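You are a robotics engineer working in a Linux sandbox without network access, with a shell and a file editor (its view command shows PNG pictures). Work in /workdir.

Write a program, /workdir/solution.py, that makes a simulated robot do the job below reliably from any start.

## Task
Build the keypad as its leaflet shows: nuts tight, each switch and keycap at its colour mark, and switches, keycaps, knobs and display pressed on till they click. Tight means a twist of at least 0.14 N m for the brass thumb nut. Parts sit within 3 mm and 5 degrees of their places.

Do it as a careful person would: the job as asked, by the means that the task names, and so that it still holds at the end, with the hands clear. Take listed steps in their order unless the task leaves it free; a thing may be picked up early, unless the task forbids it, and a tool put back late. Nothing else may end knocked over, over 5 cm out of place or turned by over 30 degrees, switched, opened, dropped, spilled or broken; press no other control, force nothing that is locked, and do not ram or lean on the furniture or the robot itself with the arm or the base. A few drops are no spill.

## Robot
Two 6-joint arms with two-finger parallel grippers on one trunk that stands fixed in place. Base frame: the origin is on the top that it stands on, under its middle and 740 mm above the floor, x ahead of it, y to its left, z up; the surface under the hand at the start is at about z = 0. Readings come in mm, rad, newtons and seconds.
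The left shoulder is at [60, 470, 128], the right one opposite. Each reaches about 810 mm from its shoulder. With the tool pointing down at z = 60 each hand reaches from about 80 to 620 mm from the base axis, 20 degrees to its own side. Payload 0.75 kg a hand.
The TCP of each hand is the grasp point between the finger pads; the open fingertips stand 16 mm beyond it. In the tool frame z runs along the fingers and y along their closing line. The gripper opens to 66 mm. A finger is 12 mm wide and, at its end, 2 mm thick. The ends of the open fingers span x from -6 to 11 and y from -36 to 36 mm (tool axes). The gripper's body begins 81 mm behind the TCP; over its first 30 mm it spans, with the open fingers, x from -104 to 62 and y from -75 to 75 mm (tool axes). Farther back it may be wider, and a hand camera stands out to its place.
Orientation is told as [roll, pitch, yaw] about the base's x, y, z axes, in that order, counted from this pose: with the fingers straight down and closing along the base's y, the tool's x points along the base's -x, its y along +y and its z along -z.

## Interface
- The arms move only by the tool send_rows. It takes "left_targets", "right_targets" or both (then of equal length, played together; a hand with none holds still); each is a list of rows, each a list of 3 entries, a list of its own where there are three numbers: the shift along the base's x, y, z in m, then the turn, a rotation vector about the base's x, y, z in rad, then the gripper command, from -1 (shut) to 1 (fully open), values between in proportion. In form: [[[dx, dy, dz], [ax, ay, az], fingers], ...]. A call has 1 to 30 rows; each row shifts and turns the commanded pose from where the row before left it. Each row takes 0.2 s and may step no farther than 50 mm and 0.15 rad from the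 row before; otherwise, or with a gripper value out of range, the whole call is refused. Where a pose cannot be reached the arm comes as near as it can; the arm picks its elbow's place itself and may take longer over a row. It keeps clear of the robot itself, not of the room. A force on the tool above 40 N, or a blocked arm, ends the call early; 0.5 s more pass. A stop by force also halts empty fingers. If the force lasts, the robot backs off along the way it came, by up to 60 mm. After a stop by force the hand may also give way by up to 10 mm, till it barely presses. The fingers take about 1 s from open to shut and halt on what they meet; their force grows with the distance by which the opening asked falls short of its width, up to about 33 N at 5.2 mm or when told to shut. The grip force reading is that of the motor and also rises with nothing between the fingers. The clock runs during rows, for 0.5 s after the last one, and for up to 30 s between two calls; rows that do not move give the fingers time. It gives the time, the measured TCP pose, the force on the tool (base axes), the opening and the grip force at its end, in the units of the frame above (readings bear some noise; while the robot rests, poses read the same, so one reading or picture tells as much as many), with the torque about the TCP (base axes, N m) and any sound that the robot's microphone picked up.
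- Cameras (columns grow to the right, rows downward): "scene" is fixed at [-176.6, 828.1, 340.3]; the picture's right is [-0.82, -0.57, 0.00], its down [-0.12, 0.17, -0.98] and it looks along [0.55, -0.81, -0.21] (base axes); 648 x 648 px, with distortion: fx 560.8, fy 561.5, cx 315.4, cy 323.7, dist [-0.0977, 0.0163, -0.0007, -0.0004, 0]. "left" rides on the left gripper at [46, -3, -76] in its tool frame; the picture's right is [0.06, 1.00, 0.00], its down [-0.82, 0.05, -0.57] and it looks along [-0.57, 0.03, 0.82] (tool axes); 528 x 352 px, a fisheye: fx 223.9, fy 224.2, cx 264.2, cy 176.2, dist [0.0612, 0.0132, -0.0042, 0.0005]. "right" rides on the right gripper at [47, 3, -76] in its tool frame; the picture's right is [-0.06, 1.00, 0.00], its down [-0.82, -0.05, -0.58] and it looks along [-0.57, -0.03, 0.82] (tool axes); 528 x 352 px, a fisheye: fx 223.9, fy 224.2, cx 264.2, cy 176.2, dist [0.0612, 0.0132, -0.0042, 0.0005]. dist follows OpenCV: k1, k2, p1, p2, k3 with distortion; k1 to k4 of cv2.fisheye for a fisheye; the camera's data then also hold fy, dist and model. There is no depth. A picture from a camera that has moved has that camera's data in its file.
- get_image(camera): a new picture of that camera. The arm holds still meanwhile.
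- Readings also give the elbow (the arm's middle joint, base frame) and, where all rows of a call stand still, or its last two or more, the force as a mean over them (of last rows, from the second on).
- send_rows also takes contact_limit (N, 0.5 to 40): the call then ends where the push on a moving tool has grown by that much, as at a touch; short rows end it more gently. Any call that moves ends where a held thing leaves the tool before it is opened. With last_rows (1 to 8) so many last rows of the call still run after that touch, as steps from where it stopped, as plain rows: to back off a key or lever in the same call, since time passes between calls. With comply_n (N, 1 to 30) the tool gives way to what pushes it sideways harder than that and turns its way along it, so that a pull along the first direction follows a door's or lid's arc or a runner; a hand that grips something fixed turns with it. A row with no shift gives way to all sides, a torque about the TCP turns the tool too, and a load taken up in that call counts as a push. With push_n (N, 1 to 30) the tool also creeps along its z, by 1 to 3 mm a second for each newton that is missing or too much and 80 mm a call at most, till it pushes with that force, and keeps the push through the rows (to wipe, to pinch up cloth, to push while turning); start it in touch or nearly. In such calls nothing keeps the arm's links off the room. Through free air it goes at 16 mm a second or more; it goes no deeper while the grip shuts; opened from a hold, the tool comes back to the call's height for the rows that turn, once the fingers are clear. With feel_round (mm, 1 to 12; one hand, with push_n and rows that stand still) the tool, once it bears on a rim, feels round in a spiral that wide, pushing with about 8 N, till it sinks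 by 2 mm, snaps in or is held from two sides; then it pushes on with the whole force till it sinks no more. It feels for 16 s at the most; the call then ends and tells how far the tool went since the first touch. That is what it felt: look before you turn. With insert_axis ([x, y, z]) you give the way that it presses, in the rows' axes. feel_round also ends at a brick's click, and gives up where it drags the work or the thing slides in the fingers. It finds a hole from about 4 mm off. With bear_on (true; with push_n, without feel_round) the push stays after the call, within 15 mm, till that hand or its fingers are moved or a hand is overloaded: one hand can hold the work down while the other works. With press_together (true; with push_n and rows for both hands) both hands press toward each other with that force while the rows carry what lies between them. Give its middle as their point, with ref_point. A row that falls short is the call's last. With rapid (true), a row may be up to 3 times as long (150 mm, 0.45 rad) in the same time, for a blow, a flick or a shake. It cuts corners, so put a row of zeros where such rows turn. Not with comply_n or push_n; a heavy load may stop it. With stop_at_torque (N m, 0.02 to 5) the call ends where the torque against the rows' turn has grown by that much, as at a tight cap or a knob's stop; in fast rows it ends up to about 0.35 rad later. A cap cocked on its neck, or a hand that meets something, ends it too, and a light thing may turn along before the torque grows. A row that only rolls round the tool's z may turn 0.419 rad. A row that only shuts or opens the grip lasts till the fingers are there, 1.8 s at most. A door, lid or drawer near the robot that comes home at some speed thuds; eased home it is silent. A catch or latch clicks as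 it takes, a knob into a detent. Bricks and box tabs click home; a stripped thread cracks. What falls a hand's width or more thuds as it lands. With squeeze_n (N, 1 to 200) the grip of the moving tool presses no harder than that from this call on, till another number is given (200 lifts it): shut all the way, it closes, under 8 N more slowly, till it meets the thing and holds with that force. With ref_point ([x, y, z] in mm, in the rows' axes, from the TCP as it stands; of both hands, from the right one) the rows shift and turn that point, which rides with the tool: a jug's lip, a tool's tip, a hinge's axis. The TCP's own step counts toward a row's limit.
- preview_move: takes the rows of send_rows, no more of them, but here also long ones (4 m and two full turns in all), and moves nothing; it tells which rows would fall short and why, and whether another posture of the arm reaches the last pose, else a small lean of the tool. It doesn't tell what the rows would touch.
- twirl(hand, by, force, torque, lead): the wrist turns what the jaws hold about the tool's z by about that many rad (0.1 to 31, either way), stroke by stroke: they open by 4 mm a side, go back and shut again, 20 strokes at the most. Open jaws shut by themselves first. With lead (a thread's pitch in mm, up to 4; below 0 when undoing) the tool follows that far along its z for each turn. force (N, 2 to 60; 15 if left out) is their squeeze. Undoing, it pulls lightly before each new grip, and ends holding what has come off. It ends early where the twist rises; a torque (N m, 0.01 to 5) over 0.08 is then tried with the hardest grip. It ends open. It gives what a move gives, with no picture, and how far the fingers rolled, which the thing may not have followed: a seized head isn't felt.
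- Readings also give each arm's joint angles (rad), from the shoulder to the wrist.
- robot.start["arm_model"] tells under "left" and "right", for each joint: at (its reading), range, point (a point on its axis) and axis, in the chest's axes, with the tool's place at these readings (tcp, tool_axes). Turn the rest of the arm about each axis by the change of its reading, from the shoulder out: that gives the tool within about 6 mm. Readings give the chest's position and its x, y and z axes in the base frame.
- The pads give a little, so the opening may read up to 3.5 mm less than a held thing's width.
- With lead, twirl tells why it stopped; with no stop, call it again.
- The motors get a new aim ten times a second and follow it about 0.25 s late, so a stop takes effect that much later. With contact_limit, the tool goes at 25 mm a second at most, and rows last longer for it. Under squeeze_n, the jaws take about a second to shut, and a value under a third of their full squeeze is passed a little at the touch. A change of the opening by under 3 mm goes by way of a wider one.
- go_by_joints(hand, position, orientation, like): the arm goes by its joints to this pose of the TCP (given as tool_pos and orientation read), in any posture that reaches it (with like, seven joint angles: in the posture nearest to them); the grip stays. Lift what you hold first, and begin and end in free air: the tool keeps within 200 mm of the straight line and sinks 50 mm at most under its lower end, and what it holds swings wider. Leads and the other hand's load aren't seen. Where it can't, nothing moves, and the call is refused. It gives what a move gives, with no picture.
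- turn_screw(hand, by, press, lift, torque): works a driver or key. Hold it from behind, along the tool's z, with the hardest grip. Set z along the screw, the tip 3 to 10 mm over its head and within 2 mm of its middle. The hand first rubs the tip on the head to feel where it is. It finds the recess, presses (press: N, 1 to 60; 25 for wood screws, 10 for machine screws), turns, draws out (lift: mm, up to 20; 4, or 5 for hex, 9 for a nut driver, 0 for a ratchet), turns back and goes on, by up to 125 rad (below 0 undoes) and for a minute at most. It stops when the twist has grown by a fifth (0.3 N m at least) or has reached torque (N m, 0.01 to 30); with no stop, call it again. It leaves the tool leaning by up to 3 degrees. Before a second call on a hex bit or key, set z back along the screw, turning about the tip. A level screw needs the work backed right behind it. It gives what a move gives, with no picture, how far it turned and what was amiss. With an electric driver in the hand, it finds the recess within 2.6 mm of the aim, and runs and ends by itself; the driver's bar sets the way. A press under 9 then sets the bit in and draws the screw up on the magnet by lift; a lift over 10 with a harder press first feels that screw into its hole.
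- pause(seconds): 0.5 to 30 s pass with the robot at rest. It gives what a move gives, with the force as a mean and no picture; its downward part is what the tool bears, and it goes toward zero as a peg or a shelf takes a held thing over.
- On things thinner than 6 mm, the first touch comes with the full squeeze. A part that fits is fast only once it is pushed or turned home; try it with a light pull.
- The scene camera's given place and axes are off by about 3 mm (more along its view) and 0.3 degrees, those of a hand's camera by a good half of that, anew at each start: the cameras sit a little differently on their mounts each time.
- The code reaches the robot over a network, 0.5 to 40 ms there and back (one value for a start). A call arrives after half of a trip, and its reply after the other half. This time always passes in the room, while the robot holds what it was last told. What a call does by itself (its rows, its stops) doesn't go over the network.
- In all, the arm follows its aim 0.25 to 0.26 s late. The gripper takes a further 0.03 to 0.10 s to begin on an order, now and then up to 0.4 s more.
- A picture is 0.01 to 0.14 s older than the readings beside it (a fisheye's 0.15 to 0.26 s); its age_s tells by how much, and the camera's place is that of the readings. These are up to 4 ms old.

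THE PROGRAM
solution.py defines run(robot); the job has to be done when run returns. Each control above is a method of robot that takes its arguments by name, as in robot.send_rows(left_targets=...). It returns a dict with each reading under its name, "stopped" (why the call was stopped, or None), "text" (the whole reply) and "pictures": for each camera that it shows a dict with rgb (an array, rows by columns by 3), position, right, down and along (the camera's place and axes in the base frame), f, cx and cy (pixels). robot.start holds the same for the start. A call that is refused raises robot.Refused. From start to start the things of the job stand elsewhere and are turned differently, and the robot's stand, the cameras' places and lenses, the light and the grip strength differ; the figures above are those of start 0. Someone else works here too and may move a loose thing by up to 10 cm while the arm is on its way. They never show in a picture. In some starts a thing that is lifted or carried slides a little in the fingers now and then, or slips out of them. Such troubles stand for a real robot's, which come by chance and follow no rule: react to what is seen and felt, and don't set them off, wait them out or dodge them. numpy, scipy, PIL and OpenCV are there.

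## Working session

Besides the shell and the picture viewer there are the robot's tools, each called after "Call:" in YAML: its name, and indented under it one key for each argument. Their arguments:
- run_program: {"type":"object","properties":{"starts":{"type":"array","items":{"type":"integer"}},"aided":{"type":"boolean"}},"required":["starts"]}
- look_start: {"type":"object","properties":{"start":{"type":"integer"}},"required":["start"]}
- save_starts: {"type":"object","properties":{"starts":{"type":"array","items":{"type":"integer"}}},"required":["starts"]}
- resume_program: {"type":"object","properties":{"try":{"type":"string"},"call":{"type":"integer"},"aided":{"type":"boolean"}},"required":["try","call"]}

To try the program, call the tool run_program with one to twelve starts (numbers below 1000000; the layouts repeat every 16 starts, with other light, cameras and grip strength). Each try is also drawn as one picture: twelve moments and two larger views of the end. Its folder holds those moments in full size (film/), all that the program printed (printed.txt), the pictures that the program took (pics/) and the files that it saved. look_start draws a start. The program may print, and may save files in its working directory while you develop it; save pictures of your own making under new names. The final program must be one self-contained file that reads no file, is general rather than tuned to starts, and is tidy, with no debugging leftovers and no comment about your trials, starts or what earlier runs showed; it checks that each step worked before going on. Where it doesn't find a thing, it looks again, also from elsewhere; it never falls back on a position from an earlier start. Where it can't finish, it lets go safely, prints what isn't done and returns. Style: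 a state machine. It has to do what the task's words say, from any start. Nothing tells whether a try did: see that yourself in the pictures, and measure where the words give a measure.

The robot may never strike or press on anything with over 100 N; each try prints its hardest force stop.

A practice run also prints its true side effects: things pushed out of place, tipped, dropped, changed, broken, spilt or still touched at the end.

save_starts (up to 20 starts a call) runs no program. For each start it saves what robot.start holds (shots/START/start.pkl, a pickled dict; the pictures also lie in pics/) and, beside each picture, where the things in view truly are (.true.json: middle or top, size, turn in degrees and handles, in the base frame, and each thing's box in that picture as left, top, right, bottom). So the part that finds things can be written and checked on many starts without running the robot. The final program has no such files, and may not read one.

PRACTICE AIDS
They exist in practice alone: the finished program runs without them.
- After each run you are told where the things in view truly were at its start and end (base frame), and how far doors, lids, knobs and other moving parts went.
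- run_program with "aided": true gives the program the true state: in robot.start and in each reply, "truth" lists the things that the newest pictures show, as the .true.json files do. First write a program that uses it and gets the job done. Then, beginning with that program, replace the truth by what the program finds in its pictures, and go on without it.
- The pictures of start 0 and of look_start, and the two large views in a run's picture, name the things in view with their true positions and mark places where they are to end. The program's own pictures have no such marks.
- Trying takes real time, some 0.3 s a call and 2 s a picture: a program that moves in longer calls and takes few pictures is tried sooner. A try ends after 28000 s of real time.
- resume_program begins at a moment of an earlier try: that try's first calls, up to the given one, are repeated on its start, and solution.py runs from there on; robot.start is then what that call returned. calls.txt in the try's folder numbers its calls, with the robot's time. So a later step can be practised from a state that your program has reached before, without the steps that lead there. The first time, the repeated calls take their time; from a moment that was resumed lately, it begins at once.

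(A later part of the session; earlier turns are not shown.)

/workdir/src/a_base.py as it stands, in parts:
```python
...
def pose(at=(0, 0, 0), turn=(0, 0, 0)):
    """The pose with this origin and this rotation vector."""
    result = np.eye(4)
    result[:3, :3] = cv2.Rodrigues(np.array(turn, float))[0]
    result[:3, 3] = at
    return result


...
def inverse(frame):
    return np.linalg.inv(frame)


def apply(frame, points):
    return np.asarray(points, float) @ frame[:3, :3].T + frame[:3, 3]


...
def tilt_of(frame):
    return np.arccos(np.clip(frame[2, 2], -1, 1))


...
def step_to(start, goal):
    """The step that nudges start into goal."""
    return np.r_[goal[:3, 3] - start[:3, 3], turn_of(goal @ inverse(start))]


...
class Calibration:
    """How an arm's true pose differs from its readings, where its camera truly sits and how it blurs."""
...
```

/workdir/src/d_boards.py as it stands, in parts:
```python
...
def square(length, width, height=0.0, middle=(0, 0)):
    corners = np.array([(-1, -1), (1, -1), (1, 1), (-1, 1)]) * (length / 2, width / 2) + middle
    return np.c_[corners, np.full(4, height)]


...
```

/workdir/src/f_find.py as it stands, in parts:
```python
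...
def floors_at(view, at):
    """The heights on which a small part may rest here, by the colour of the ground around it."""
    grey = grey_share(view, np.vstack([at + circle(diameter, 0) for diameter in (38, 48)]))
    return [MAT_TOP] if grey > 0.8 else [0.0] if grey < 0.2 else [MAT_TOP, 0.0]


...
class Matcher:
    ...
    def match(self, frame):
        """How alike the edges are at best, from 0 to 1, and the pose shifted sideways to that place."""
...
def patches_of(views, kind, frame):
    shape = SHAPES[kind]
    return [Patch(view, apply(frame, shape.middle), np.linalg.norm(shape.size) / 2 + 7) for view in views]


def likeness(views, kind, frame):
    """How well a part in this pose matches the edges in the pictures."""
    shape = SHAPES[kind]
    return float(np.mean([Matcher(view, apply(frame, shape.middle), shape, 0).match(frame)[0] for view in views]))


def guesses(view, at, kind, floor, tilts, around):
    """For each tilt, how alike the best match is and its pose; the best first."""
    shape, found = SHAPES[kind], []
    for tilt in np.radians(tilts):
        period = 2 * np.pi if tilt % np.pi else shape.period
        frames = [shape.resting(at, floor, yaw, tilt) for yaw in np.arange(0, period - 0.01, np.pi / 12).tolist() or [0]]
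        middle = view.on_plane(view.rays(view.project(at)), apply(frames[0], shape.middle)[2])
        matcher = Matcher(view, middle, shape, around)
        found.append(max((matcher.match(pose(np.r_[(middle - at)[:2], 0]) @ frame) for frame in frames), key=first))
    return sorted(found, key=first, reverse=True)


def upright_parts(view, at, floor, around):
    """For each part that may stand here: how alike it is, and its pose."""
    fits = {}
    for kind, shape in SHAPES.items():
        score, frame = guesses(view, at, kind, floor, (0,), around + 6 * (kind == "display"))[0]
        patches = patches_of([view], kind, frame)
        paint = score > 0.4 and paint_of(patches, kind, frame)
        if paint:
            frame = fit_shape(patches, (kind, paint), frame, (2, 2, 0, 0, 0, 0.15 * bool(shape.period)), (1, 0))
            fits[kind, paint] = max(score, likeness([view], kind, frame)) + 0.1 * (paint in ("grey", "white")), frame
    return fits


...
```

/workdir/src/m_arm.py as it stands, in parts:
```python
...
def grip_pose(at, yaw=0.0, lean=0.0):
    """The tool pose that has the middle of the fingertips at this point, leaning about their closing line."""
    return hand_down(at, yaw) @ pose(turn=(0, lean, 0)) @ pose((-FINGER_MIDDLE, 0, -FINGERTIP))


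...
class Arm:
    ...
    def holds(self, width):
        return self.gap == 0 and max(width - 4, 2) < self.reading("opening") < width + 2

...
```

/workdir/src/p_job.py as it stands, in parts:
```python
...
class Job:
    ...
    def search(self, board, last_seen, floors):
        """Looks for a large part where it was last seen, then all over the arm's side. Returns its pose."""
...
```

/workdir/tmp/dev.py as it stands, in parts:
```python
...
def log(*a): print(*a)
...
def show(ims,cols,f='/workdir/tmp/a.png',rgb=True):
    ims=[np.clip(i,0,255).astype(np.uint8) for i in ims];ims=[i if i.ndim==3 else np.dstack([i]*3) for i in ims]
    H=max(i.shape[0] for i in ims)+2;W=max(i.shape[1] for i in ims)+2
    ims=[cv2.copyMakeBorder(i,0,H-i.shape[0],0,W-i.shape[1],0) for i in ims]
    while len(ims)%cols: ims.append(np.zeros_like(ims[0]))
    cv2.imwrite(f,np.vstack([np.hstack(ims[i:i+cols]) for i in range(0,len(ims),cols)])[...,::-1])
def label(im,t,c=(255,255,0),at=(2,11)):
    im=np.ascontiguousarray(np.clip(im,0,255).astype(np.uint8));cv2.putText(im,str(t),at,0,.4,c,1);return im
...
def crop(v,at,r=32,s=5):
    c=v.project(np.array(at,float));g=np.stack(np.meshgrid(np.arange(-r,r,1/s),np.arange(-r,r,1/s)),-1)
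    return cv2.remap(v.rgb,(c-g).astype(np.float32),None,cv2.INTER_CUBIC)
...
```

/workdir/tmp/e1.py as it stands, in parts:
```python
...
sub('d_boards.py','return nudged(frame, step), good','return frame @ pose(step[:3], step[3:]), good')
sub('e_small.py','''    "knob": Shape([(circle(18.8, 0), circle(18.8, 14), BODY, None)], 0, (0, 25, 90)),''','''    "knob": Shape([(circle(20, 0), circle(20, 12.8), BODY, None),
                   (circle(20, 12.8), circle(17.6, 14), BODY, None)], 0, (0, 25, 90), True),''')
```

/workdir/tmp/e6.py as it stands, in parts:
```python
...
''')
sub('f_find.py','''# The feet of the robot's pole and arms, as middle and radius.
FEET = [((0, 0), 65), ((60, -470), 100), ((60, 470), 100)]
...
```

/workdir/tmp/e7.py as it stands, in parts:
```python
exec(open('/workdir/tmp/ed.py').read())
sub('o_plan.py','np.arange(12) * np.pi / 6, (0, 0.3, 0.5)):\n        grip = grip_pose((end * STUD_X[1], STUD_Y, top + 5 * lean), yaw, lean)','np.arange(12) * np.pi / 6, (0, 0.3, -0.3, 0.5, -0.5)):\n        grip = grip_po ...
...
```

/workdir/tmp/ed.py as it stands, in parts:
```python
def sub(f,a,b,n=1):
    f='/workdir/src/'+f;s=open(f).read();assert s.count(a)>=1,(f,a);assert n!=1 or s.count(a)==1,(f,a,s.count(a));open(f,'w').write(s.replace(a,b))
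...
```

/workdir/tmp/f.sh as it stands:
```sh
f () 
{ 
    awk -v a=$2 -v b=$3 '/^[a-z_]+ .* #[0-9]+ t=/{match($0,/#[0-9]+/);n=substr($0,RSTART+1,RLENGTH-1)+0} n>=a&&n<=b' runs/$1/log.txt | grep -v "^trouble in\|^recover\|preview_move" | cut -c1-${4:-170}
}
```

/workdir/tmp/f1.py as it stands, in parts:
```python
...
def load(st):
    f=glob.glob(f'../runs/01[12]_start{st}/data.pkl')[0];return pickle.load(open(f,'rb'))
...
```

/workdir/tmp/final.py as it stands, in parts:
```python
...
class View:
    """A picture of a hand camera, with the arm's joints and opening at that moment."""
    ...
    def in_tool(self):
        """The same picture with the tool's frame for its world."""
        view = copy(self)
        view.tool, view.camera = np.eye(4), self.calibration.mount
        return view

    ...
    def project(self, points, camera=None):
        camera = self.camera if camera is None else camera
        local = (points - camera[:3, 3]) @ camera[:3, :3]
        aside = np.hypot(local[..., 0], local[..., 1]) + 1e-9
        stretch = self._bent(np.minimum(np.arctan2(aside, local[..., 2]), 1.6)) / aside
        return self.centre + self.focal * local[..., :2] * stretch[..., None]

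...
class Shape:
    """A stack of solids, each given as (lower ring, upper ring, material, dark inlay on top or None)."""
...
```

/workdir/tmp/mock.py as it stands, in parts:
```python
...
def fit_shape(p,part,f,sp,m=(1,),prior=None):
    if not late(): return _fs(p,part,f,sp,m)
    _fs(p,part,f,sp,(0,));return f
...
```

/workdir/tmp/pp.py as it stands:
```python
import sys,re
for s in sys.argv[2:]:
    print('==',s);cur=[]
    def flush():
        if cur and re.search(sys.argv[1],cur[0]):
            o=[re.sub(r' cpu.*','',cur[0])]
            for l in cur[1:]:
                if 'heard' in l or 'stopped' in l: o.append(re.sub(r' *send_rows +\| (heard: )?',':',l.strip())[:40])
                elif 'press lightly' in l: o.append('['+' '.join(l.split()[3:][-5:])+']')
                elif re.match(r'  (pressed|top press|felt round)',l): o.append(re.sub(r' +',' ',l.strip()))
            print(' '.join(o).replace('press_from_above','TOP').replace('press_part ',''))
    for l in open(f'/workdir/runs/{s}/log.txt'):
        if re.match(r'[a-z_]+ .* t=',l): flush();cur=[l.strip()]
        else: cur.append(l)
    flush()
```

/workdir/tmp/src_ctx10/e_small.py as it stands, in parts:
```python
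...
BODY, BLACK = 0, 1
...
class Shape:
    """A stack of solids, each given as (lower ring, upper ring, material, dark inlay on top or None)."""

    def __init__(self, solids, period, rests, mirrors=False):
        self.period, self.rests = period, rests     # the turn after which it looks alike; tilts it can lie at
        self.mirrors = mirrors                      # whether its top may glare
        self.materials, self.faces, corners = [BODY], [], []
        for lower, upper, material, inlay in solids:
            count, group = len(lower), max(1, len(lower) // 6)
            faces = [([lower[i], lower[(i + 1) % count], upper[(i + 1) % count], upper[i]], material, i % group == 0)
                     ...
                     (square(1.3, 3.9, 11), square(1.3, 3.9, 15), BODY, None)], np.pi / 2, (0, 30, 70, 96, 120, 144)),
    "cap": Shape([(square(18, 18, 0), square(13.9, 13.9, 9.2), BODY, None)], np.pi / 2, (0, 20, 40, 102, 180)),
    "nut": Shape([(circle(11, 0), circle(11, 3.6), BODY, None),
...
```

```bash
cd /workdir
grep -E "^(DONE|survey|move_case|find_board|find_part)" runs/029_start53/log.txt | awk '/t=/{match($0,/t=[0-9]+/);t=substr($0,RSTART+2,RLENGTH-2)} /^DONE/{printf "%s %s:%s(f%s) ",$2,$3,t,$NF}'; echo; head -c 600 runs/029_start53/calls.txt; echo; for s in 48 52 51; do echo "== $s"; awk '/^[a-z_]+ .* t=/{st=$0; sub(/ cpu.*/,"",st); if ($1=="set_part_down") print st, "<-", prev, "|", h; prev=$1} /^  (hold|grip cost)/{h=substr($0,3,92)}' runs/029_start$s/log.txt | sed 's/set_part_down //; s/  */ /g' | cut -c1-160; done
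```

```text
circuit board:254(f0) damper failures:353(f2) switch plate:411(f0) brass nut:479(f0) brass nut:680(f0) red switch:888(f0) brown switch:936(f0) blue switch:1034(f1) white switch:1105(f0) green switch:1219(f2) yellow switch:1684(f5) red cap:1767(f0) brown cap:1834(f0) blue cap:1883(f0) white cap:2346(f7) green cap:2443(f0) yellow cap:2518(f0) purple display:2583(f0) grey knob:2650(f0) grey knob:2708(f0) 
1 0.8 s go_by_joints
2 3.4 s send_rows
3 3.4 s get_image
4 5.3 s send_rows
5 5.4 s get_image
6 9.1 s send_rows
7 9.2 s get_image
8 12.5 s send_rows
9 12.6 s get_image
10 14.7 s send_rows
11 14.7 s get_image
12 18.5 s send_rows
13 18.5 s get_image
14 20.9 s send_rows
15 20.9 s get_image
16 22.9 s send_rows
17 22.9 s get_image
18 25.1 s send_rows
19 25.1 s get_image
20 28.5 s send_rows
21 28.5 s get_image
22 33.5 s send_rows
23 33.5 s get_image
24 37.1 s send_rows
25 37.1 s get_image
26 54.6 s go_by_joints
27 56.9 s send_rows
28 56.9 s get_image
29 59.1 s send_rows
30 59.1 s get_image
31 61.3 s 
== 48
green cap #107 t=215 <- pick_part | grip cost 0.00 direct True gap 33.0 [ 274.7 -130.1 27.7] [ 0. 0. 91.5]
purple display #132 t=265 <- pick_part | grip cost 0.00 direct True gap 52.5 [420.5 -85.1 27.2] [0. 0. 8.1]
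red switch #525 t=981 <- pick_part | grip cost 0.98 direct False gap 30.6 [ 131.4 -323.5 18.7] [ 0. 20. 94.]
brown switch #586 t=1109 <- pick_part | grip cost 2.65 direct False gap 30.6 [ 157.8 -148.5 20.5] [ 1.9 -30.5 -1.5]
brown switch #613 t=1175 <- pick_part | grip cost 1.69 direct False gap 30.6 [ 327.1 -201.5 28.3] [ -0.4 -35.9 0.7]
blue switch #911 t=1845 <- pick_part | grip cost 2.58 direct False gap 30.6 [ 243.1 -203.3 25. ] [ -0.9 29.7 105. ]
blue switch #940 t=1913 <- pick_part | grip cost 1.59 direct False gap 30.6 [ 339.4 -205.1 27.4] [ 0.4 -45.1 -60. ]
brown cap #1144 t=2319 <- recover | hold #1129 loose [-1. 0. 1.2 0. -6.3 0. ] 0.51 taken [-0. 0.1 0. ] 0.46 at [ 1.9 
brown cap #1171 t=2381 <- pick_part | grip cost 3.56 direct False gap 33.0 [ 281.4 -211.3 25.3] [ -1. 26.1 -90.7]
brown cap #1217 t=2495 <- recover | hold #1196 loose [-0.7 0.1 1.4 0. -5.9 0. ] 0.52 taken [0.3 0.1 0. ] 0.47 at [ 3.4 0.1
brown cap #1249 t=2565 <- pick_part | grip cost 3.49 direct False gap 33.0 [ 279.9 -206.7 27.6] [ -0.6 -35.4 90.2]
brown cap #1277 t=2625 <- pick_part | grip cost 1.82 direct False gap 33.0 [ 276.2 -201.3 27.9] [ -2.5 -45.2 0.5]
== 52
brass nut #234 t=479 <- pick_part | grip cost 0.00 direct True gap 34.302231959039275 [ 420. -154.6 28.2] [0. 0. 0.]
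brass nut #302 t=612 <- check_hold | hold #302 loose [-0.5 -0.1 4.3 -0. 3.7 -0. ] 0.59 taken [-1.2 -0.1 4.7] 0.59 at [-0.1 -0
blue switch #574 t=1128 <- pick_part | grip cost 0.95 direct False gap 30.6 [ 212.9 -399.1 27.9] [ 0. 10. 69.1]
green switch #685 t=1343 <- pick_part | grip cost 4.35 direct False gap 30.6 [ 183.1 -347.2 24.3] [ 0.5 8.3 96.1]
green switch #712 t=1402 <- pick_part | grip cost 1.66 direct False gap 30.6 [ 271.9 -248.4 27.5] [ -1.5 -45.2 -4.1]
brown cap #881 t=1764 <- recover | hold #865 loose [-1.3 0.1 1.5 0. -4.8 0.1] 0.49 taken [-0.3 0.1 0. ] 0.44 at [ 3.4 0
brown cap #906 t=1820 <- pick_part | grip cost 3.52 direct False gap 33.0 [ 291.9 -235.5 28.2] [ 2.7 -44.3 88.2]
brown cap #934 t=1883 <- pick_part | grip cost 1.80 direct False gap 33.0 [ 287. -225.2 27.8] [ -0.9 -44.5 3.5]
brown cap #961 t=1947 <- check_hold | hold #961 loose [-1.3 -0.1 3.4 -0.1 -0.1 0.1] 0.71 taken [-1.5 -0.1 3.7] 0.71 at [ 2.2 -0
yellow cap #1155 t=2330 <- recover | hold #1139 loose [-0.4 0.1 1.7 -0. 4.3 -0.1] 0.54 taken [0. 0. 0.] 0.51 at [ 2.8 -0. 18
yellow cap #1179 t=2383 <- pick_part | grip cost 3.52 direct False gap 33.0 [ 292.6 -232.5 27.8] [ 1.4 -34.7 89.4]
yellow cap #1204 t=2442 <- pick_part | grip cost 1.82 direct False gap 33.0 [ 289.1 -226.4 27.8] [ -0.7 -44.7 2.7]
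== 51
green cap #108 t=230 <- pick_part | grip cost 0.00 direct True gap 33.0 [336.9 -74.6 27.7] [ 0. 0. 80.8]
brass nut #135 t=286 <- pick_part | grip cost 0.00 direct True gap 34.302231959039275 [ 384.2 -107.7 28.2] [0. 0. 0.]
brass nut #452 t=910 <- pick_part | grip cost 1.50 direct False gap 34.302231959039275 [ 296.1 -125.3 30.2] [ 0. -42.5 -42.3
brass nut #542 t=1116 <- pick_part | grip cost 1.50 direct False gap 34.302231959039275 [359.3 -59.6 47.3] [ 0. -41.1 28.8]
yellow switch #916 t=1935 <- check_hold | hold #916 loose [ 0.6 -0.1 -5.5 -0. 4.2 0.1] 0.72 taken [ 0.1 -0.1 -5.9] 0.75 at [ 4. -0
yellow switch #959 t=2051 <- recover | hold #939 loose [ 0.3 -0.1 1.6 -0.1 4.7 0.2] 0.74 taken [ 0.3 -0. 0. ] 0.77 at [ 3.4 -0
yellow switch #1010 t=2178 <- check_hold | hold #1010 loose [ 0.8 -0.1 -5.3 -0. 4.5 0.1] 0.72 taken [ 0.1 -0.1 -5.4] 0.76 at [ 4.1 -
yellow switch #1061 t=2303 <- check_hold | hold #1061 loose [ 0.7 -0. -5.5 0.1 5.3 -0.1] 0.70 taken [ 0. -0. -5.8] 0.73 at [ 3.2 
yellow switch #1112 t=2432 <- recover | hold #1092 loose [ 0. -0. 1.6 0. 5.2 0. ] 0.73 taken [-0.1 0. 0. ] 0.76 at [ 3.4 
blue cap #1200 t=2595 <- check_hold | hold #1200 loose [-1.8 -0.1 3.2 0.1 -1.7 -0. ] 0.71 taken [-1.8 -0.2 3.7] 0.71 at [ 1.4 -
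blue cap #1226 t=2664 <- pick_part | grip cost 2.03 direct False gap 33.0 [347.9 -83.4 28.8] [ 1.3 -36. -71.9]
white cap #1292 t=2797 <- pick_part | grip cost 0.93 direct False gap 33.0 [ 286.5 -426.4 22.8] [ 10.1 -38. 70.6]
green cap #1347 t=2901 <- check_hold | hold #1347 loose [-1.8 -0.1 3.8 -0. 2.1 0.2] 0.75 taken [-2.2 -0.2 4.2] 0.76 at [ 0.6 -
green cap #1406 t=3035 <- recover | hold #1389 loose [-1.2 -0. 1.6 0.1 -6.2 -0. ] 0.58 taken [-0. -0. 0.] 0.51 at [ 2.2 -0.1
```

```bash
cd /workdir; . tmp/f.sh; f 029_start52 830 870 170 | grep -v "land \|awkward" | head -32
```

```text
find_part brown cap #833 t=1643 cpu=221 wall=2793
  inspect ('cap', 'brown') [ 271. -208.   13.] [835] {'swibro': 0.74, 'capbro': 0.83, 'nutbra': 0.72} [ 271.4 -208.4    8. ] [ 0.   0.  -4.9]
pick_part brown cap #835 t=1652 cpu=221 wall=2801
  grip cost 0.00 direct True gap 33.0 [ 274.8 -208.7   27.7] [ 0.   0.  -4.9]
  pre #838 [ 274.9 -208.8    8. ] [ 0.   0.  -5.5] 0.85
  pre #840 [ 275.1 -208.6    8. ] [ 0.   0.  -6.7] 0.79
  shut 16.9 off [ 0.24  0.35 -0.25 -0.    0.01  0.  ]
check_hold brown cap #845 t=1672 cpu=222 wall=2823
  hold #847 loose [-1.1  0.2  1.8  0.  -3.4  0. ] 0.50 taken [-0.   0.2  0. ] 0.45 at [ 3.7  0.2 19.5]
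    gain 0.00
align_part brown cap #847 t=1678 cpu=223 wall=2832
  case #849 [325.6 -66.3   9.1] [ -0.   -0.1 -42.5] by [ 0.2 -0.   0.1] 0.94 0.51 [162  26] [167  46] newest 0.95
  case #851 [325.5 -66.3   9. ] [ -0.1  -0.2 -42.6] by [-0.1 -0.1 -0.1] 0.95 0.56 [336  54] [347  92] newest 0.93
  hover miss [-0.1  0.3  0.8  0.3 -0.2  0.1]
press_part brown cap #854 t=1695 cpu=224 wall=2857
    press lightly 10.5 1.7/-0 3.9/1 5.1/3 5.3/8 5.6/10
  pressed 0 [-0.2  0.7  3.8]
  #861 send_rows  | the right tool went since the first touch: [-1.4, -0.1, -0.2]
  felt round 0 [-1.3 -0.6  3.5]
TROUBLE the brown cap did not go in 
check_hold brown cap #863 t=1721 cpu=224 wall=2906
  hold #865 loose [-1.3  0.1  1.5  0.  -4.8  0.1] 0.49 taken [-0.3  0.1  0. ] 0.44 at [ 3.4  0.3 19.5]
    gain 0.03
align_part brown cap #865 t=1723 cpu=224 wall=2911
  case #867 [325.5 -66.4   9. ] [ -0.   -0.1 -42.4] by [ 0.1 -0.  -0. ] 0.93 0.54 [162  30] [169  51] newest 0.94
  case #869 [325.5 -66.3   9. ] [ -0.1  -0.2 -42.5] by [-0.1  0.   0.1] 0.95 0.53 [337  55] [349  98] newest 0.97
  hover miss [-0.2  0.2 -0.  -0.2 -0.2 -0.1]
```

```bash
cd /workdir; cat > tmp/h1.py <<'EOF'
exec(open('/workdir/tmp/dev.py').read())
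import re
ims=[]
def rec(run,n):
    d=pickle.load(open(f'/workdir/runs/{run}/rec/%04d.pkl'%n,'rb'));c=Calibration(d['h']);c.values=d['cal'];c.mount=d['mount'];c.blur=d['blur'];v=View(d['pic'],c,d['op'],d['gains']);v.tag=d['tag'];v.truth={t['name']:t for t in d['truth'] or []};v.n=n;return v
if __name__=='__main__':
  for s in sys.argv[2:]:
    run='029_start'+s;L=open(f'/workdir/runs/{run}/log.txt').read()
    for m in re.finditer(r'hold #(\d+) loose \[(.*?)\] (\S+) taken \[(.*?)\] (\S+) at \[(.*?)\]',L):
        v=rec(run,int(m[1]))
        if not re.search(sys.argv[1],v.tag): continue
        ims.append(label(crop(v.in_tool(),(2.5,0,15),30,3),f'{s} {v.n} {m[5]} {m[6]}'))
  show(ims[:32],8)
EOF
python3 tmp/h1.py 'check_hold.*cap' 52 61 48 56
```

```text
(no output)
```

View /workdir/tmp/a.png

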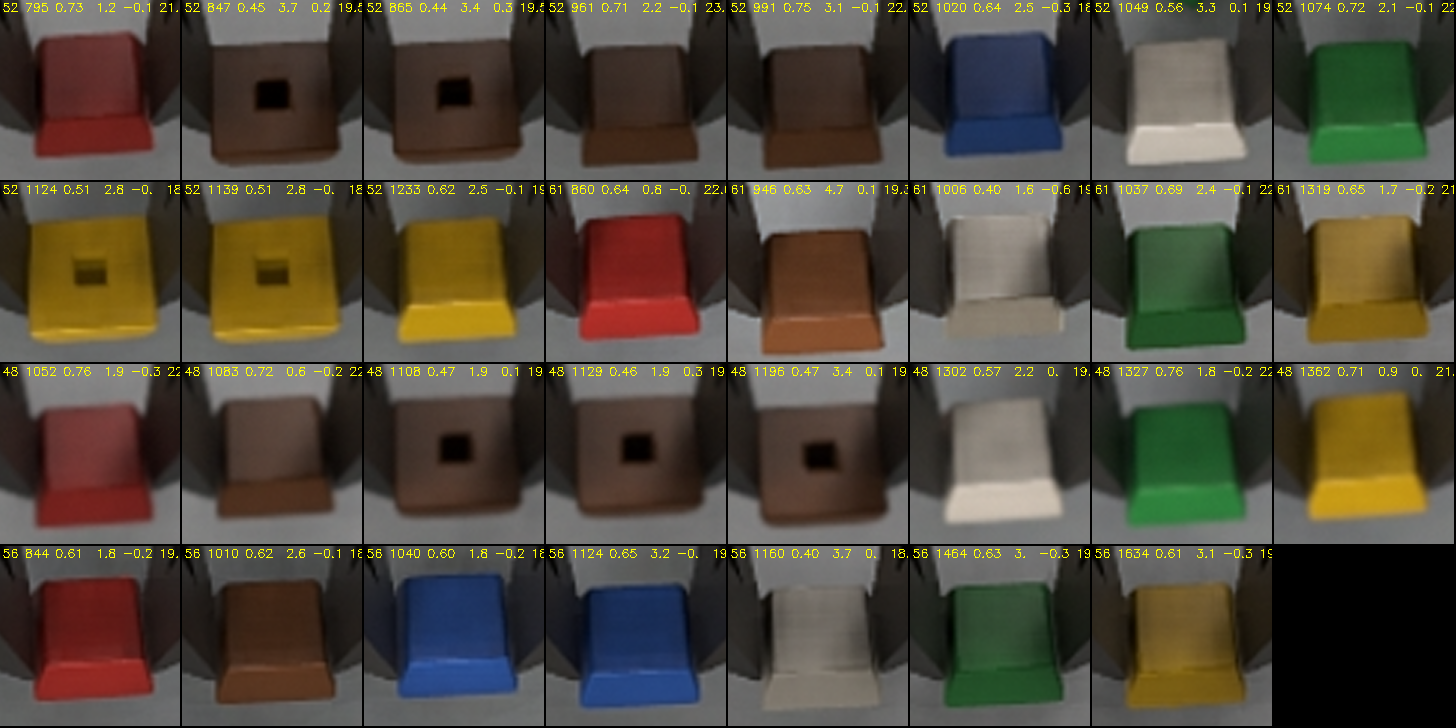

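```bash
cd /workdir; cat > tmp/h2.py <<'EOF'
import re,numpy as np,pickle
np.set_printoptions(precision=1,suppress=True,linewidth=200)
V=lambda t:np.array([float(x) for x in t.split()])
R=[]
for s in '48 51 52 53 56 57 58 59 60 61 63'.split():
    r=None
    for l in open(f'/workdir/runs/029_start{s}/log.txt'):
        if m:=re.match(r'pick_part (\w+) (\w+)',l): r=dict(s=s,part=(m[2],m[1]));R.append(r)
        if r is None: continue
        if m:=re.match(r'  shut (\S+) off \[(.*)\]',l): r['op']=float(m[1]);r['off']=V(m[2])
        if m:=re.match(r'  grip cost .* direct (\w+)',l): r['direct']=m[1]=='True'
        if (m:=re.search(r'hold #(\d+) loose \[(.*?)\] (\S+) taken \[(.*?)\] (\S+) at \[(.*?)\]',l)) and 'n' not in r: r.update(n=int(m[1]),loose=V(m[2]),like=float(m[3]),taken=V(m[4]),at=V(m[6]))
        if (m:=re.match(r'    gain (\S+)',l)) and 'gain' not in r: r['gain']=float(m[1])
        if (m:=re.match(r'  case #\d+ \[(.*?)\]',l)) and 'res' not in r: r['cz']=V(m[1])[2]
        if (m:=re.match(r'  pressed (\d) \[(.*)\]',l)) and 'res' not in r: r['snap']=int(m[1]);r['res']=V(m[2])
        if (m:=re.match(r'  on stud \[(.*)\]',l)) and 'res' not in r: r['snap']=1;r['res']=V(m[1])
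R=[r for r in R if r.get('direct') and 'n' in r];pickle.dump(R,open('/workdir/tmp/holds.pkl','wb'))
for k in 'nut switch cap display knob'.split():
    Q=[r for r in R if r['part'][0]==k];L=np.array([r['loose'][[0,2,4]] for r in Q]);a=L[:,0]+.47*L[:,1]
    print(k,len(Q),'loose x,z,lean median',np.median(L,0),'mad',1.48*np.median(abs(L-np.median(L,0)),0),'across',np.median(a).round(1),(1.48*np.median(abs(a-np.median(a)))).round(1),'first-press snaps',sum(r.get('snap',0)>0 for r in Q),'of',sum('snap' in r for r in Q))
    for r,x in zip(Q,a):
        if abs(x-np.median(a))>1.3 or abs(r['loose'][2]-np.median(L[:,1]))>2.5 or (r.get('snap')==0 and k!='cap'): print('   ',r['s'],r['n'],r['part'][1],r['loose'][[0,2,4]],r['like'],'op',r['op'],'snap',r.get('snap'),r.get('res'))
EOF
python3 tmp/h2.py
```

```text
nut 29 loose x,z,lean median [-1.1  2.3  3.5] mad [0.6 1.  0.7] across -0.1 0.4 first-press snaps 24 of 24
    52 302 brass [-0.5  4.3  3.7] 0.59 op 18.2 snap None None
    61 245 brass [-0.9  4.7  3.4] 0.71 op 19.1 snap None None
switch 69 loose x,z,lean median [0.  0.8 3.4] mad [0.4 0.7 2.8] across 0.4 0.5 first-press snaps 62 of 67
    48 1024 yellow [1.6 0.2 5.6] 0.74 op 14.2 snap 1 [0.  0.2 0.7]
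    51 826 white [1.3 1.3 6.5] 0.6 op 13.7 snap 1 [0.2 0.7 1.6]
    51 893 yellow [0.4 0.9 6.2] 0.72 op 13.6 snap 0 [ 0.9 -0.3  8.3]
    51 939 yellow [0.3 1.6 4.7] 0.74 op 14.2 snap 0 [0.9 1.9 9.6]
    51 987 yellow [0.4 0.9 6.4] 0.72 op 13.9 snap 0 [0.5 0.1 9.1]
    51 1038 yellow [-0.6  1.   6.6] 0.72 op 14.0 snap 0 [0.4 1.3 8.3]
    51 1092 yellow [0.  1.6 5.2] 0.73 op 14.1 snap 0 [0.3 0.5 9.4]
cap 77 loose x,z,lean median [-1.3  2.8  1.6] mad [0.4 0.6 1.6] across -0.0 0.4 first-press snaps 58 of 66
    58 736 white [-3.3  1.8  1.8] 0.5 op 16.3 snap 2 [1.  0.8 0.7]
    59 135 green [-3.2  3.1  2. ] 0.63 op 16.4 snap None None
display 8 loose x,z,lean median [0.2 0.2 1.1] mad [0.7 0.9 0.5] across 0.3 0.7 first-press snaps 4 of 6
    60 1149 purple [2.  0.6 1.2] 0.82 op 37.0 snap 0 [-0.4  4.4  4.4]
    61 1472 purple [0.2 0.9 0.8] 0.76 op 37.2 snap 0 [ 0.3 -1.2  6.1]
knob 9 loose x,z,lean median [-0.6  0.9 -0.2] mad [0.9 2.1 3. ] across -0.2 1.3 first-press snaps 9 of 9
    48 1420 grey [-2.   0.2 -2.2] 0.45 op 19.1 snap 1 [-0.9 -2.1 -0.1]
    52 1289 grey [-1.4  4.4  3.8] 0.22 op 18.9 snap 1 [-0.7  0.2 -1. ]
    52 1320 grey [-3.   2.3 -0.7] 0.18 op 18.9 snap 1 [ 0.3  0.2 -1. ]
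    53 1288 grey [-0.1  3.   3.3] 0.23 op 18.9 snap 1 [ 0.8  0.1 -1. ]
    61 1503 grey [-0.   2.6  7. ] 0.29 op 18.4 snap 1 [ 0.5  0.1 -7.9]
```

```bash
cd /workdir; cat > tmp/h3.py <<'EOF'
__name__='x';exec(open('/workdir/tmp/h1.py').read())
R=[r for r in pickle.load(open('/workdir/tmp/holds.pkl','rb')) if r['part'][0]=='cap' and r.get('snap') and r['part'][1]!='white'][::2]
D=[]
for r in R:
    v=rec('029_start'+r['s'],r['n']).in_tool();F=inverse(grip_pose(3.5*UP));F[:3,3]=r['at']-r['taken']+(0,0,.4);D.append((v,F,r['part']))
def test(shape,name):
    SHAPES['cap']=shape;o=[]
    for v,F,part in D:
        P=patches_of([v],'cap',F);G=fit_shape(P,part,F,(4,.5,0,0,0,0),(2,1,0,0));H=fit_shape(P,part,G,(4,.5,4,.01,.15,.01),(1,0,0,0))
        o.append([likeness([v],'cap',G),G[0,3]-F[0,3],likeness([v],'cap',H),*(step_to(F,H)*[1,1,1,57,57,57])[[0,2,4]]])
    print(name,np.median(o,0),flush=True)
opts=[(18,13.9,9.2),(17.6,13.4,9.2),(17.6,13.4,9.8),(18,13.4,9.6),(17.5,13.9,9.2),(17.5,13,9.2),(18,13.4,8.6),(17.4,13.4,8.6),(18,13,10),(17.2,13.2,9.6)]
for b,t,h in opts[int(sys.argv[1])::2]: test(Shape([(square(b,b,0),square(t,t,h),BODY,None)],np.pi/2,(0,)),(b,t,h))
EOF
python3 tmp/h3.py 0 > tmp/o0 & python3 tmp/h3.py 1 > tmp/o1; wait; cat tmp/o0 tmp/o1
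cat > tmp/h4.py <<'EOF'
__name__='x';exec(open('/workdir/tmp/h1.py').read())
R=pickle.load(open('/workdir/tmp/holds.pkl','rb'));ims=[]
for s,n,flipd in (('56',1124,0),('52',1074,0),('52',1233,0),('52',847,1),('52',1124,1)):
    r=[r for r in R if r['s']==s and r['n']==n][0];v=rec('029_start'+s,n).in_tool();F=inverse(grip_pose(3.5*UP));F[:3,3]=r['at']-r['taken']+(0,0,.4)
    if flipd: F=F@pose((0,0,9.2),(np.pi,0,0))
    F=fit_shape(patches_of([v],'cap',F),r['part'],F,(4,.5,0,0,0,0),(2,1,0,0))
    c=v.project(np.array((2.5,0,15.)));im=np.clip(crop(v,(2.5,0,15),30,5)*1.4,0,255).astype(np.uint8).copy()
    for ring in [square(18,18,0),square(13.9,13.9,9.2)]+[square(4.4,4.4,0)]*flipd:
        cv2.polylines(im,[np.round(((c-v.project(apply(F,ring)))+30)*5).astype(np.int32)],True,(255,0,255),1)
    ims.append(im)
show(ims,5)
EOF
python3 tmp/h4.py
```

```text
(18, 13.9, 9.2) [ 0.64 -0.38  0.7  -1.37  2.45  1.84]
(17.6, 13.4, 9.8) [ 0.66 -0.2   0.69 -0.93  1.43 -0.26]
(17.5, 13.9, 9.2) [ 0.67 -0.21  0.7  -0.64  1.39  2.83]
(18, 13.4, 8.6) [ 0.68 -0.58  0.69 -0.65  0.23  1.19]
(18, 13, 10) [ 0.64 -0.34  0.69 -1.26  1.55 -2.79]
(17.6, 13.4, 9.2) [ 0.69 -0.31  0.7  -0.5   0.48  0.86]
(18, 13.4, 9.6) [ 0.65 -0.37  0.69 -1.29  1.97 -0.76]
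(17.5, 13, 9.2) [ 0.7  -0.38  0.7  -0.07 -0.67 -0.17]
(17.4, 13.4, 8.6) [ 0.71 -0.41  0.71  0.18 -1.03  2.45]
(17.2, 13.2, 9.6) [ 0.7  -0.15  0.7  -0.09 -0.16  0.08]
```

View /workdir/tmp/a.png

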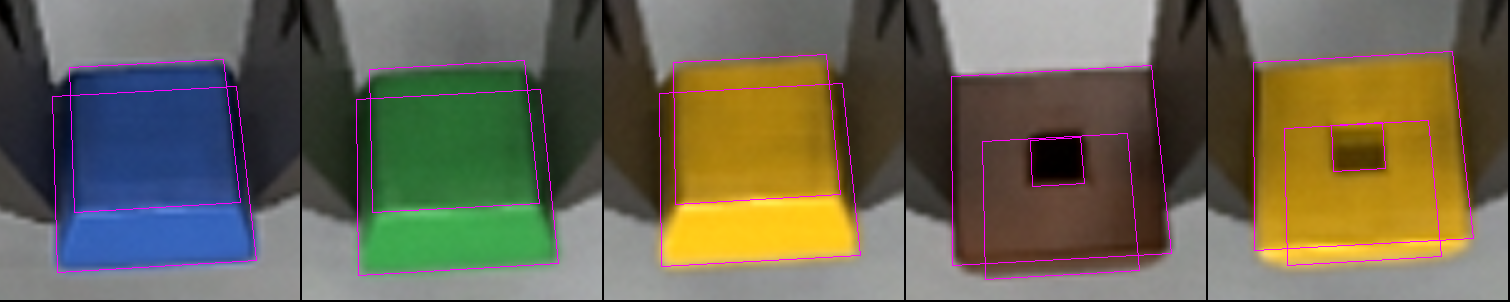

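```bash
cd /workdir; cat > tmp/e8.py <<'EOF'
exec(open('/workdir/tmp/ed.py').read())
sub('e_small.py','Shape([(square(18, 18, 0), square(13.9, 13.9, 9.2), BODY, None)], np.pi / 2, (0, 20, 40, 102, 180)),','Shape([(square(17.4, 17.4, 0), square(13.2, 13.2, 9.4), BODY, square(4.4, 4.4, 0)[::-1])], np.pi / 2,\n                 (0, 20, 40, 102, 180)),')
sub('e_small.py','dark inlay on top or None','dark inlay or None')
sub('f_find.py','def upright_parts(view, at, floor, around):\n    """For each part that may stand here: how alike it is, and its pose."""','def standing_parts(view, at, floor, around):\n    """For each part that may stand here, a keycap also on its head: how alike it is, and its pose."""')
sub('f_find.py','guesses(view, at, kind, floor, (0,), around + 6','guesses(view, at, kind, floor, (0, 180) if kind == "cap" else (0,), around + 6')
sub('f_find.py','upright_parts(','standing_parts(',2)
sub('f_find.py','''period = 2 * np.pi if tilt % np.pi else shape.period''','''period = 2 * np.pi if tilt % np.pi else shape.period''')
EOF
python3 tmp/e8.py; cat > tmp/h5.py <<'EOF'
__name__='x';exec(open('/workdir/tmp/h1.py').read())
o=[]
for s in sys.argv[1:]:
    run='029_start'+s;L=open(f'/workdir/runs/{run}/log.txt').read();seen=set()
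    for m in re.finditer(r"inspect \('cap', '(\w+)'\) \[(.*?)\] \[(\d+)",L):
        if m[1] in seen: continue
        seen.add(m[1]);v=rec(run,int(m[3]));at=np.array([float(x) for x in m[2].split()]);fl=np.mean(floors_at(v,at));G=guesses(v,at,'cap',fl,(0,180),14);f=standing_parts(v,at,fl,14).get(('cap',m[1]))
        o.append('%s%s %s'%(s,m[1][:3],'-' if f is None else '%.2f%s%.2f'%(f[0],'FLIP' if tilt_of(f[1])>1 else '/',G[0][0]-G[1][0])))
print(' | '.join(o))
EOF
python3 tmp/h5.py 48 51 52 53 56 > tmp/o0 & python3 tmp/h5.py 57 58 59 60 61 63 > tmp/o1; wait; cat tmp/o0 tmp/o1; . tmp/f.sh; f 029_start48 880 1003 175 | grep -v "land \|awkward\|felt\|case #\|pre #\|gain\|^recover\|^trouble" | cut -c1-175 | sed 's/ cpu.*//; s/  */ /g' | head -36
```

```text
48gre 1.05/0.23 | 48red 1.12/0.18 | 48bro 1.08/0.26 | 48whi 1.11/0.19 | 48yel 1.12/0.22 | 51gre 1.10/0.18 | 51red 1.12/0.22 | 51bro 1.05/0.22 | 51blu 1.06/0.21 | 51whi 0.86FLIP0.01 | 52red 1.06/0.21 | 52bro 1.04/0.20 | 52blu 1.00/0.20 | 52whi 0.91/0.21 | 52gre 1.06/0.24 | 52yel 1.06/0.18 | 53red 1.03/0.25 | 53bro 1.01/0.20 | 53blu 1.01/0.21 | 53whi 0.89/0.13 | 53gre 1.02/0.24 | 53yel 0.99/0.23 | 56red 1.01/0.26 | 56bro 0.98/0.26 | 56blu 0.96/0.14 | 56whi 1.00/0.20 | 56gre 0.99/0.18 | 56yel 0.98/0.16
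57red 1.01/0.24 | 57bro 1.04/0.22 | 57blu 0.98/0.23 | 57whi 0.92/0.23 | 57gre 0.98/0.28 | 58gre 1.00/0.17 | 58red 1.03/0.19 | 58bro 0.99/0.25 | 58blu 0.97/0.26 | 58whi 0.90/0.22 | 58yel 1.00/0.20 | 59gre 1.00/0.23 | 59red 0.98/0.22 | 59bro 1.01/0.26 | 59blu 0.99/0.19 | 59whi 0.91/0.19 | 59yel 0.95/0.22 | 60red 1.06/0.18 | 60bro 1.04/0.24 | 60whi 1.00/0.26 | 60gre 1.05/0.22 | 60yel 1.07/0.20 | 61red 0.97/0.23 | 61bro 1.02/0.22 | 61whi 1.02/0.28 | 61gre 0.99/0.23 | 61yel 0.97/0.22 | 63red 1.05/0.15 | 63bro - | 63blu 1.03/0.19 | 63whi 1.05/0.15 | 63gre 0.99/0.24 | 63yel 1.04/0.26
find_part blue switch #892 t=1807
 inspect ('switch', 'blue') [ 246. -213. 14.] [895, 898] {'swiwhi': 0.81, 'swiblu': 0.89, 'capblu': 0.73, 'capwhi': np.float64(0.79)} [ 247. -217.2 19.5] [ 139.7 0.8 
pick_part blue switch #898 t=1819
 grip cost 2.58 direct False gap 30.6 [ 243.1 -203.3 25. ] [ -0.9 29.7 105. ]
 shut 14.7 off [-0.4 -8.3 0.33 0.01 -0.01 0.01]
set_part_down blue switch #911 t=1845
 hold #913 loose [ 0.8 0.2 -0.8 -0.1 16.7 -0. ] 0.51 taken [ 0.8 0.2 -0.8] 0.51 at [11. 0.2 10.2]
 set down [ 346.2 -221.3 13.7] [ 0. 63.5 120. ] tool [ 346.6 -222. 28.6] [ 0. -45.8 120. ]
find_part blue switch #924 t=1871
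 inspect ('switch', 'blue') [ 343. -211. 15.] [926, 929] {'swiwhi': 0.8, 'capwhi': np.float64(0.7), 'knogre': 0.72, 'swiblu': 0.84, 'capblu': 0.64} [ 346.7 -217.5 15.5] [
pick_part blue switch #929 t=1882
 grip cost 1.59 direct False gap 30.6 [ 339.4 -205.1 27.4] [ 0.4 -45.1 -60. ]
 shut 14.4 off [-0.26 -0.81 0.73 0.01 0. -0. ]
set_part_down blue switch #940 t=1913
 hold #942 loose [-0.2 -0.2 0.4 0.1 -0.4 -0.2] 0.71 taken [ 0.1 -0.2 0. ] 0.70 at [-2.4 -0.2 18.7]
 set down [ 345.7 -214.2 9.9] [ 0. -18.2 0. ] tool [ 353.5 -214. 27.2] [ 0. 31.5 0. ]
find_part white switch #953 t=1939
 inspect ('switch', 'white') [ 218. -271. 16.] [955] {'swiwhi': 1.01, 'capwhi': 0.71, 'nutbra': 0.51} [ 217.7 -270.6 8. ] [0. 0. 2.2]
pick_part white switch #955 t=1942
 grip cost 0.00 direct True gap 30.6 [ 221.2 -270.5 31.7] [0. 0. 2.2]
 shut 14.0 off [-0.38 0.58 -0.79 0. -0. 0. ]
check_hold white switch #965 t=1961
 hold #967 loose [ 1. 0. 0.3 -0. 6.5 -0.1] 0.58 taken [0.1 0. 0. ] 0.65 at [ 3.2 0. 22.9]
align_part white switch #967 t=1964
 hover miss [-0.3 0.1 0.1 -0. -0. -0.3]
press_part white switch #974 t=1981
 #978 send_rows | heard: snap
 press lightly 8.2 2.3/-0 5.1/-0 8.4/-1 10.6/4
 pressed 1 [ 0.2 -0.3 0.3]
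DONE white switch failures 0
find_part green switch #981 t=1989
 inspect ('switch', 'green') [ 248. -343. 16.] [984] {'swigre': 1.05, 'capgre': 0.72} [ 248.3 -343.4 8. ] [0. 0. 0.2]
pick_part green switch #984 t=1993
 grip cost 0.00 direct True gap 30.6 [ 251.8 -343.4 31.7] [0. 0. 0.2]
 shut 13.8 off [-0.18 -0.01 -0.63 0. -0. 0. ]
check_hold green switch #994 t=2010
```

```bash
cd /workdir; sed -i 's/if m\[1\] in seen: continue/if m[1] not in seen: seen.add(m[1]);continue/' tmp/h5.py; python3 tmp/h5.py 48 52 53 63; for k in nut knob display switch; do echo -n "$k: "; cat runs/029_*/log.txt | grep "inspect ('$k'" | python3 -c "
import sys,re
o=[]
for l in sys.stdin:
    p=re.search(r\"\('(\w+)', '(\w+)'\) \[.*?\] \[(.*?)\]\",l);m=re.search(p[1][:3]+p[2][:3]+r\"': (?:np.float64\()?([\d.]+)\",l)
    if m and ',' not in p[3]: o.append(float(m[1]))
print(sorted(o)[:14],len(o))"; done; grep -n "searched for anew" runs/029_start48/log.txt | head -1; . tmp/f.sh; f 029_start48 700 893 175 | grep "inspect\|TROUBLE\|slipped\|^lose\|stopped" | sed 's/ cpu.*//; s/  */ /g; s/np.float64//g' | cut -c1-150 | head -24
```

```text
48bro 1.20FLIP0.18 | 48bro 1.21FLIP0.21 | 48bro 1.19FLIP0.20 | 48bro 1.21FLIP0.22 | 48bro 0.52/0.05 | 48gre 1.12/0.17 | 52bro 1.14FLIP0.21 | 52bro 1.17FLIP0.23 | 52bro 0.44/0.02 | 52bro 1.05/0.28 | 52bro 1.02/0.27 | 52yel 1.20FLIP0.23 | 52yel 1.18FLIP0.22 | 52yel 0.45/0.01 | 52yel 1.04/0.23 | 53whi 1.17FLIP0.29 | 53whi 1.21FLIP0.26 | 53whi 1.15FLIP0.23 | 53whi 0.57FLIP0.04 | 53whi 0.99/0.27 | 63red 1.07/0.29 | 63bro 1.06/0.26 | 63yel 1.00/0.29
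nut: [0.5, 0.51, 0.56, 0.6, 0.63, 0.66, 0.7, 0.78, 0.89, 0.91, 0.91, 0.92, 0.92, 0.92] 30
knob: [0.82, 0.82, 0.83, 0.83, 0.83, 0.85, 0.85, 0.86] 8
display: [0.97, 0.98, 1.01, 1.01, 1.05] 5
switch: [0.86, 0.91, 0.91, 0.91, 0.91, 0.93, 0.93, 0.94, 0.94, 0.94, 0.95, 0.95, 0.95, 0.96] 67
375:TROUBLE the blue switch had to be searched for anew 
TROUBLE the blue switch had to be searched for anew 
TROUBLE the blue switch had to be searched for anew 
TROUBLE the blue switch had to be searched for anew 
 inspect ('switch', 'blue') [ 249. -218. 16.] [826] {'swiwhi': 0.88, 'capblu': 0.82} 
TROUBLE the blue switch had to be searched for anew 
TROUBLE the blue switch had to be searched for anew 
 inspect ('switch', 'blue') [ 246. -213. 14.] [895, 898] {'swiwhi': 0.81, 'swiblu': 0.89, 'capblu': 0.73, 'capwhi': (0.79)} [ 247. -217.2 19.5] [ 139.
```

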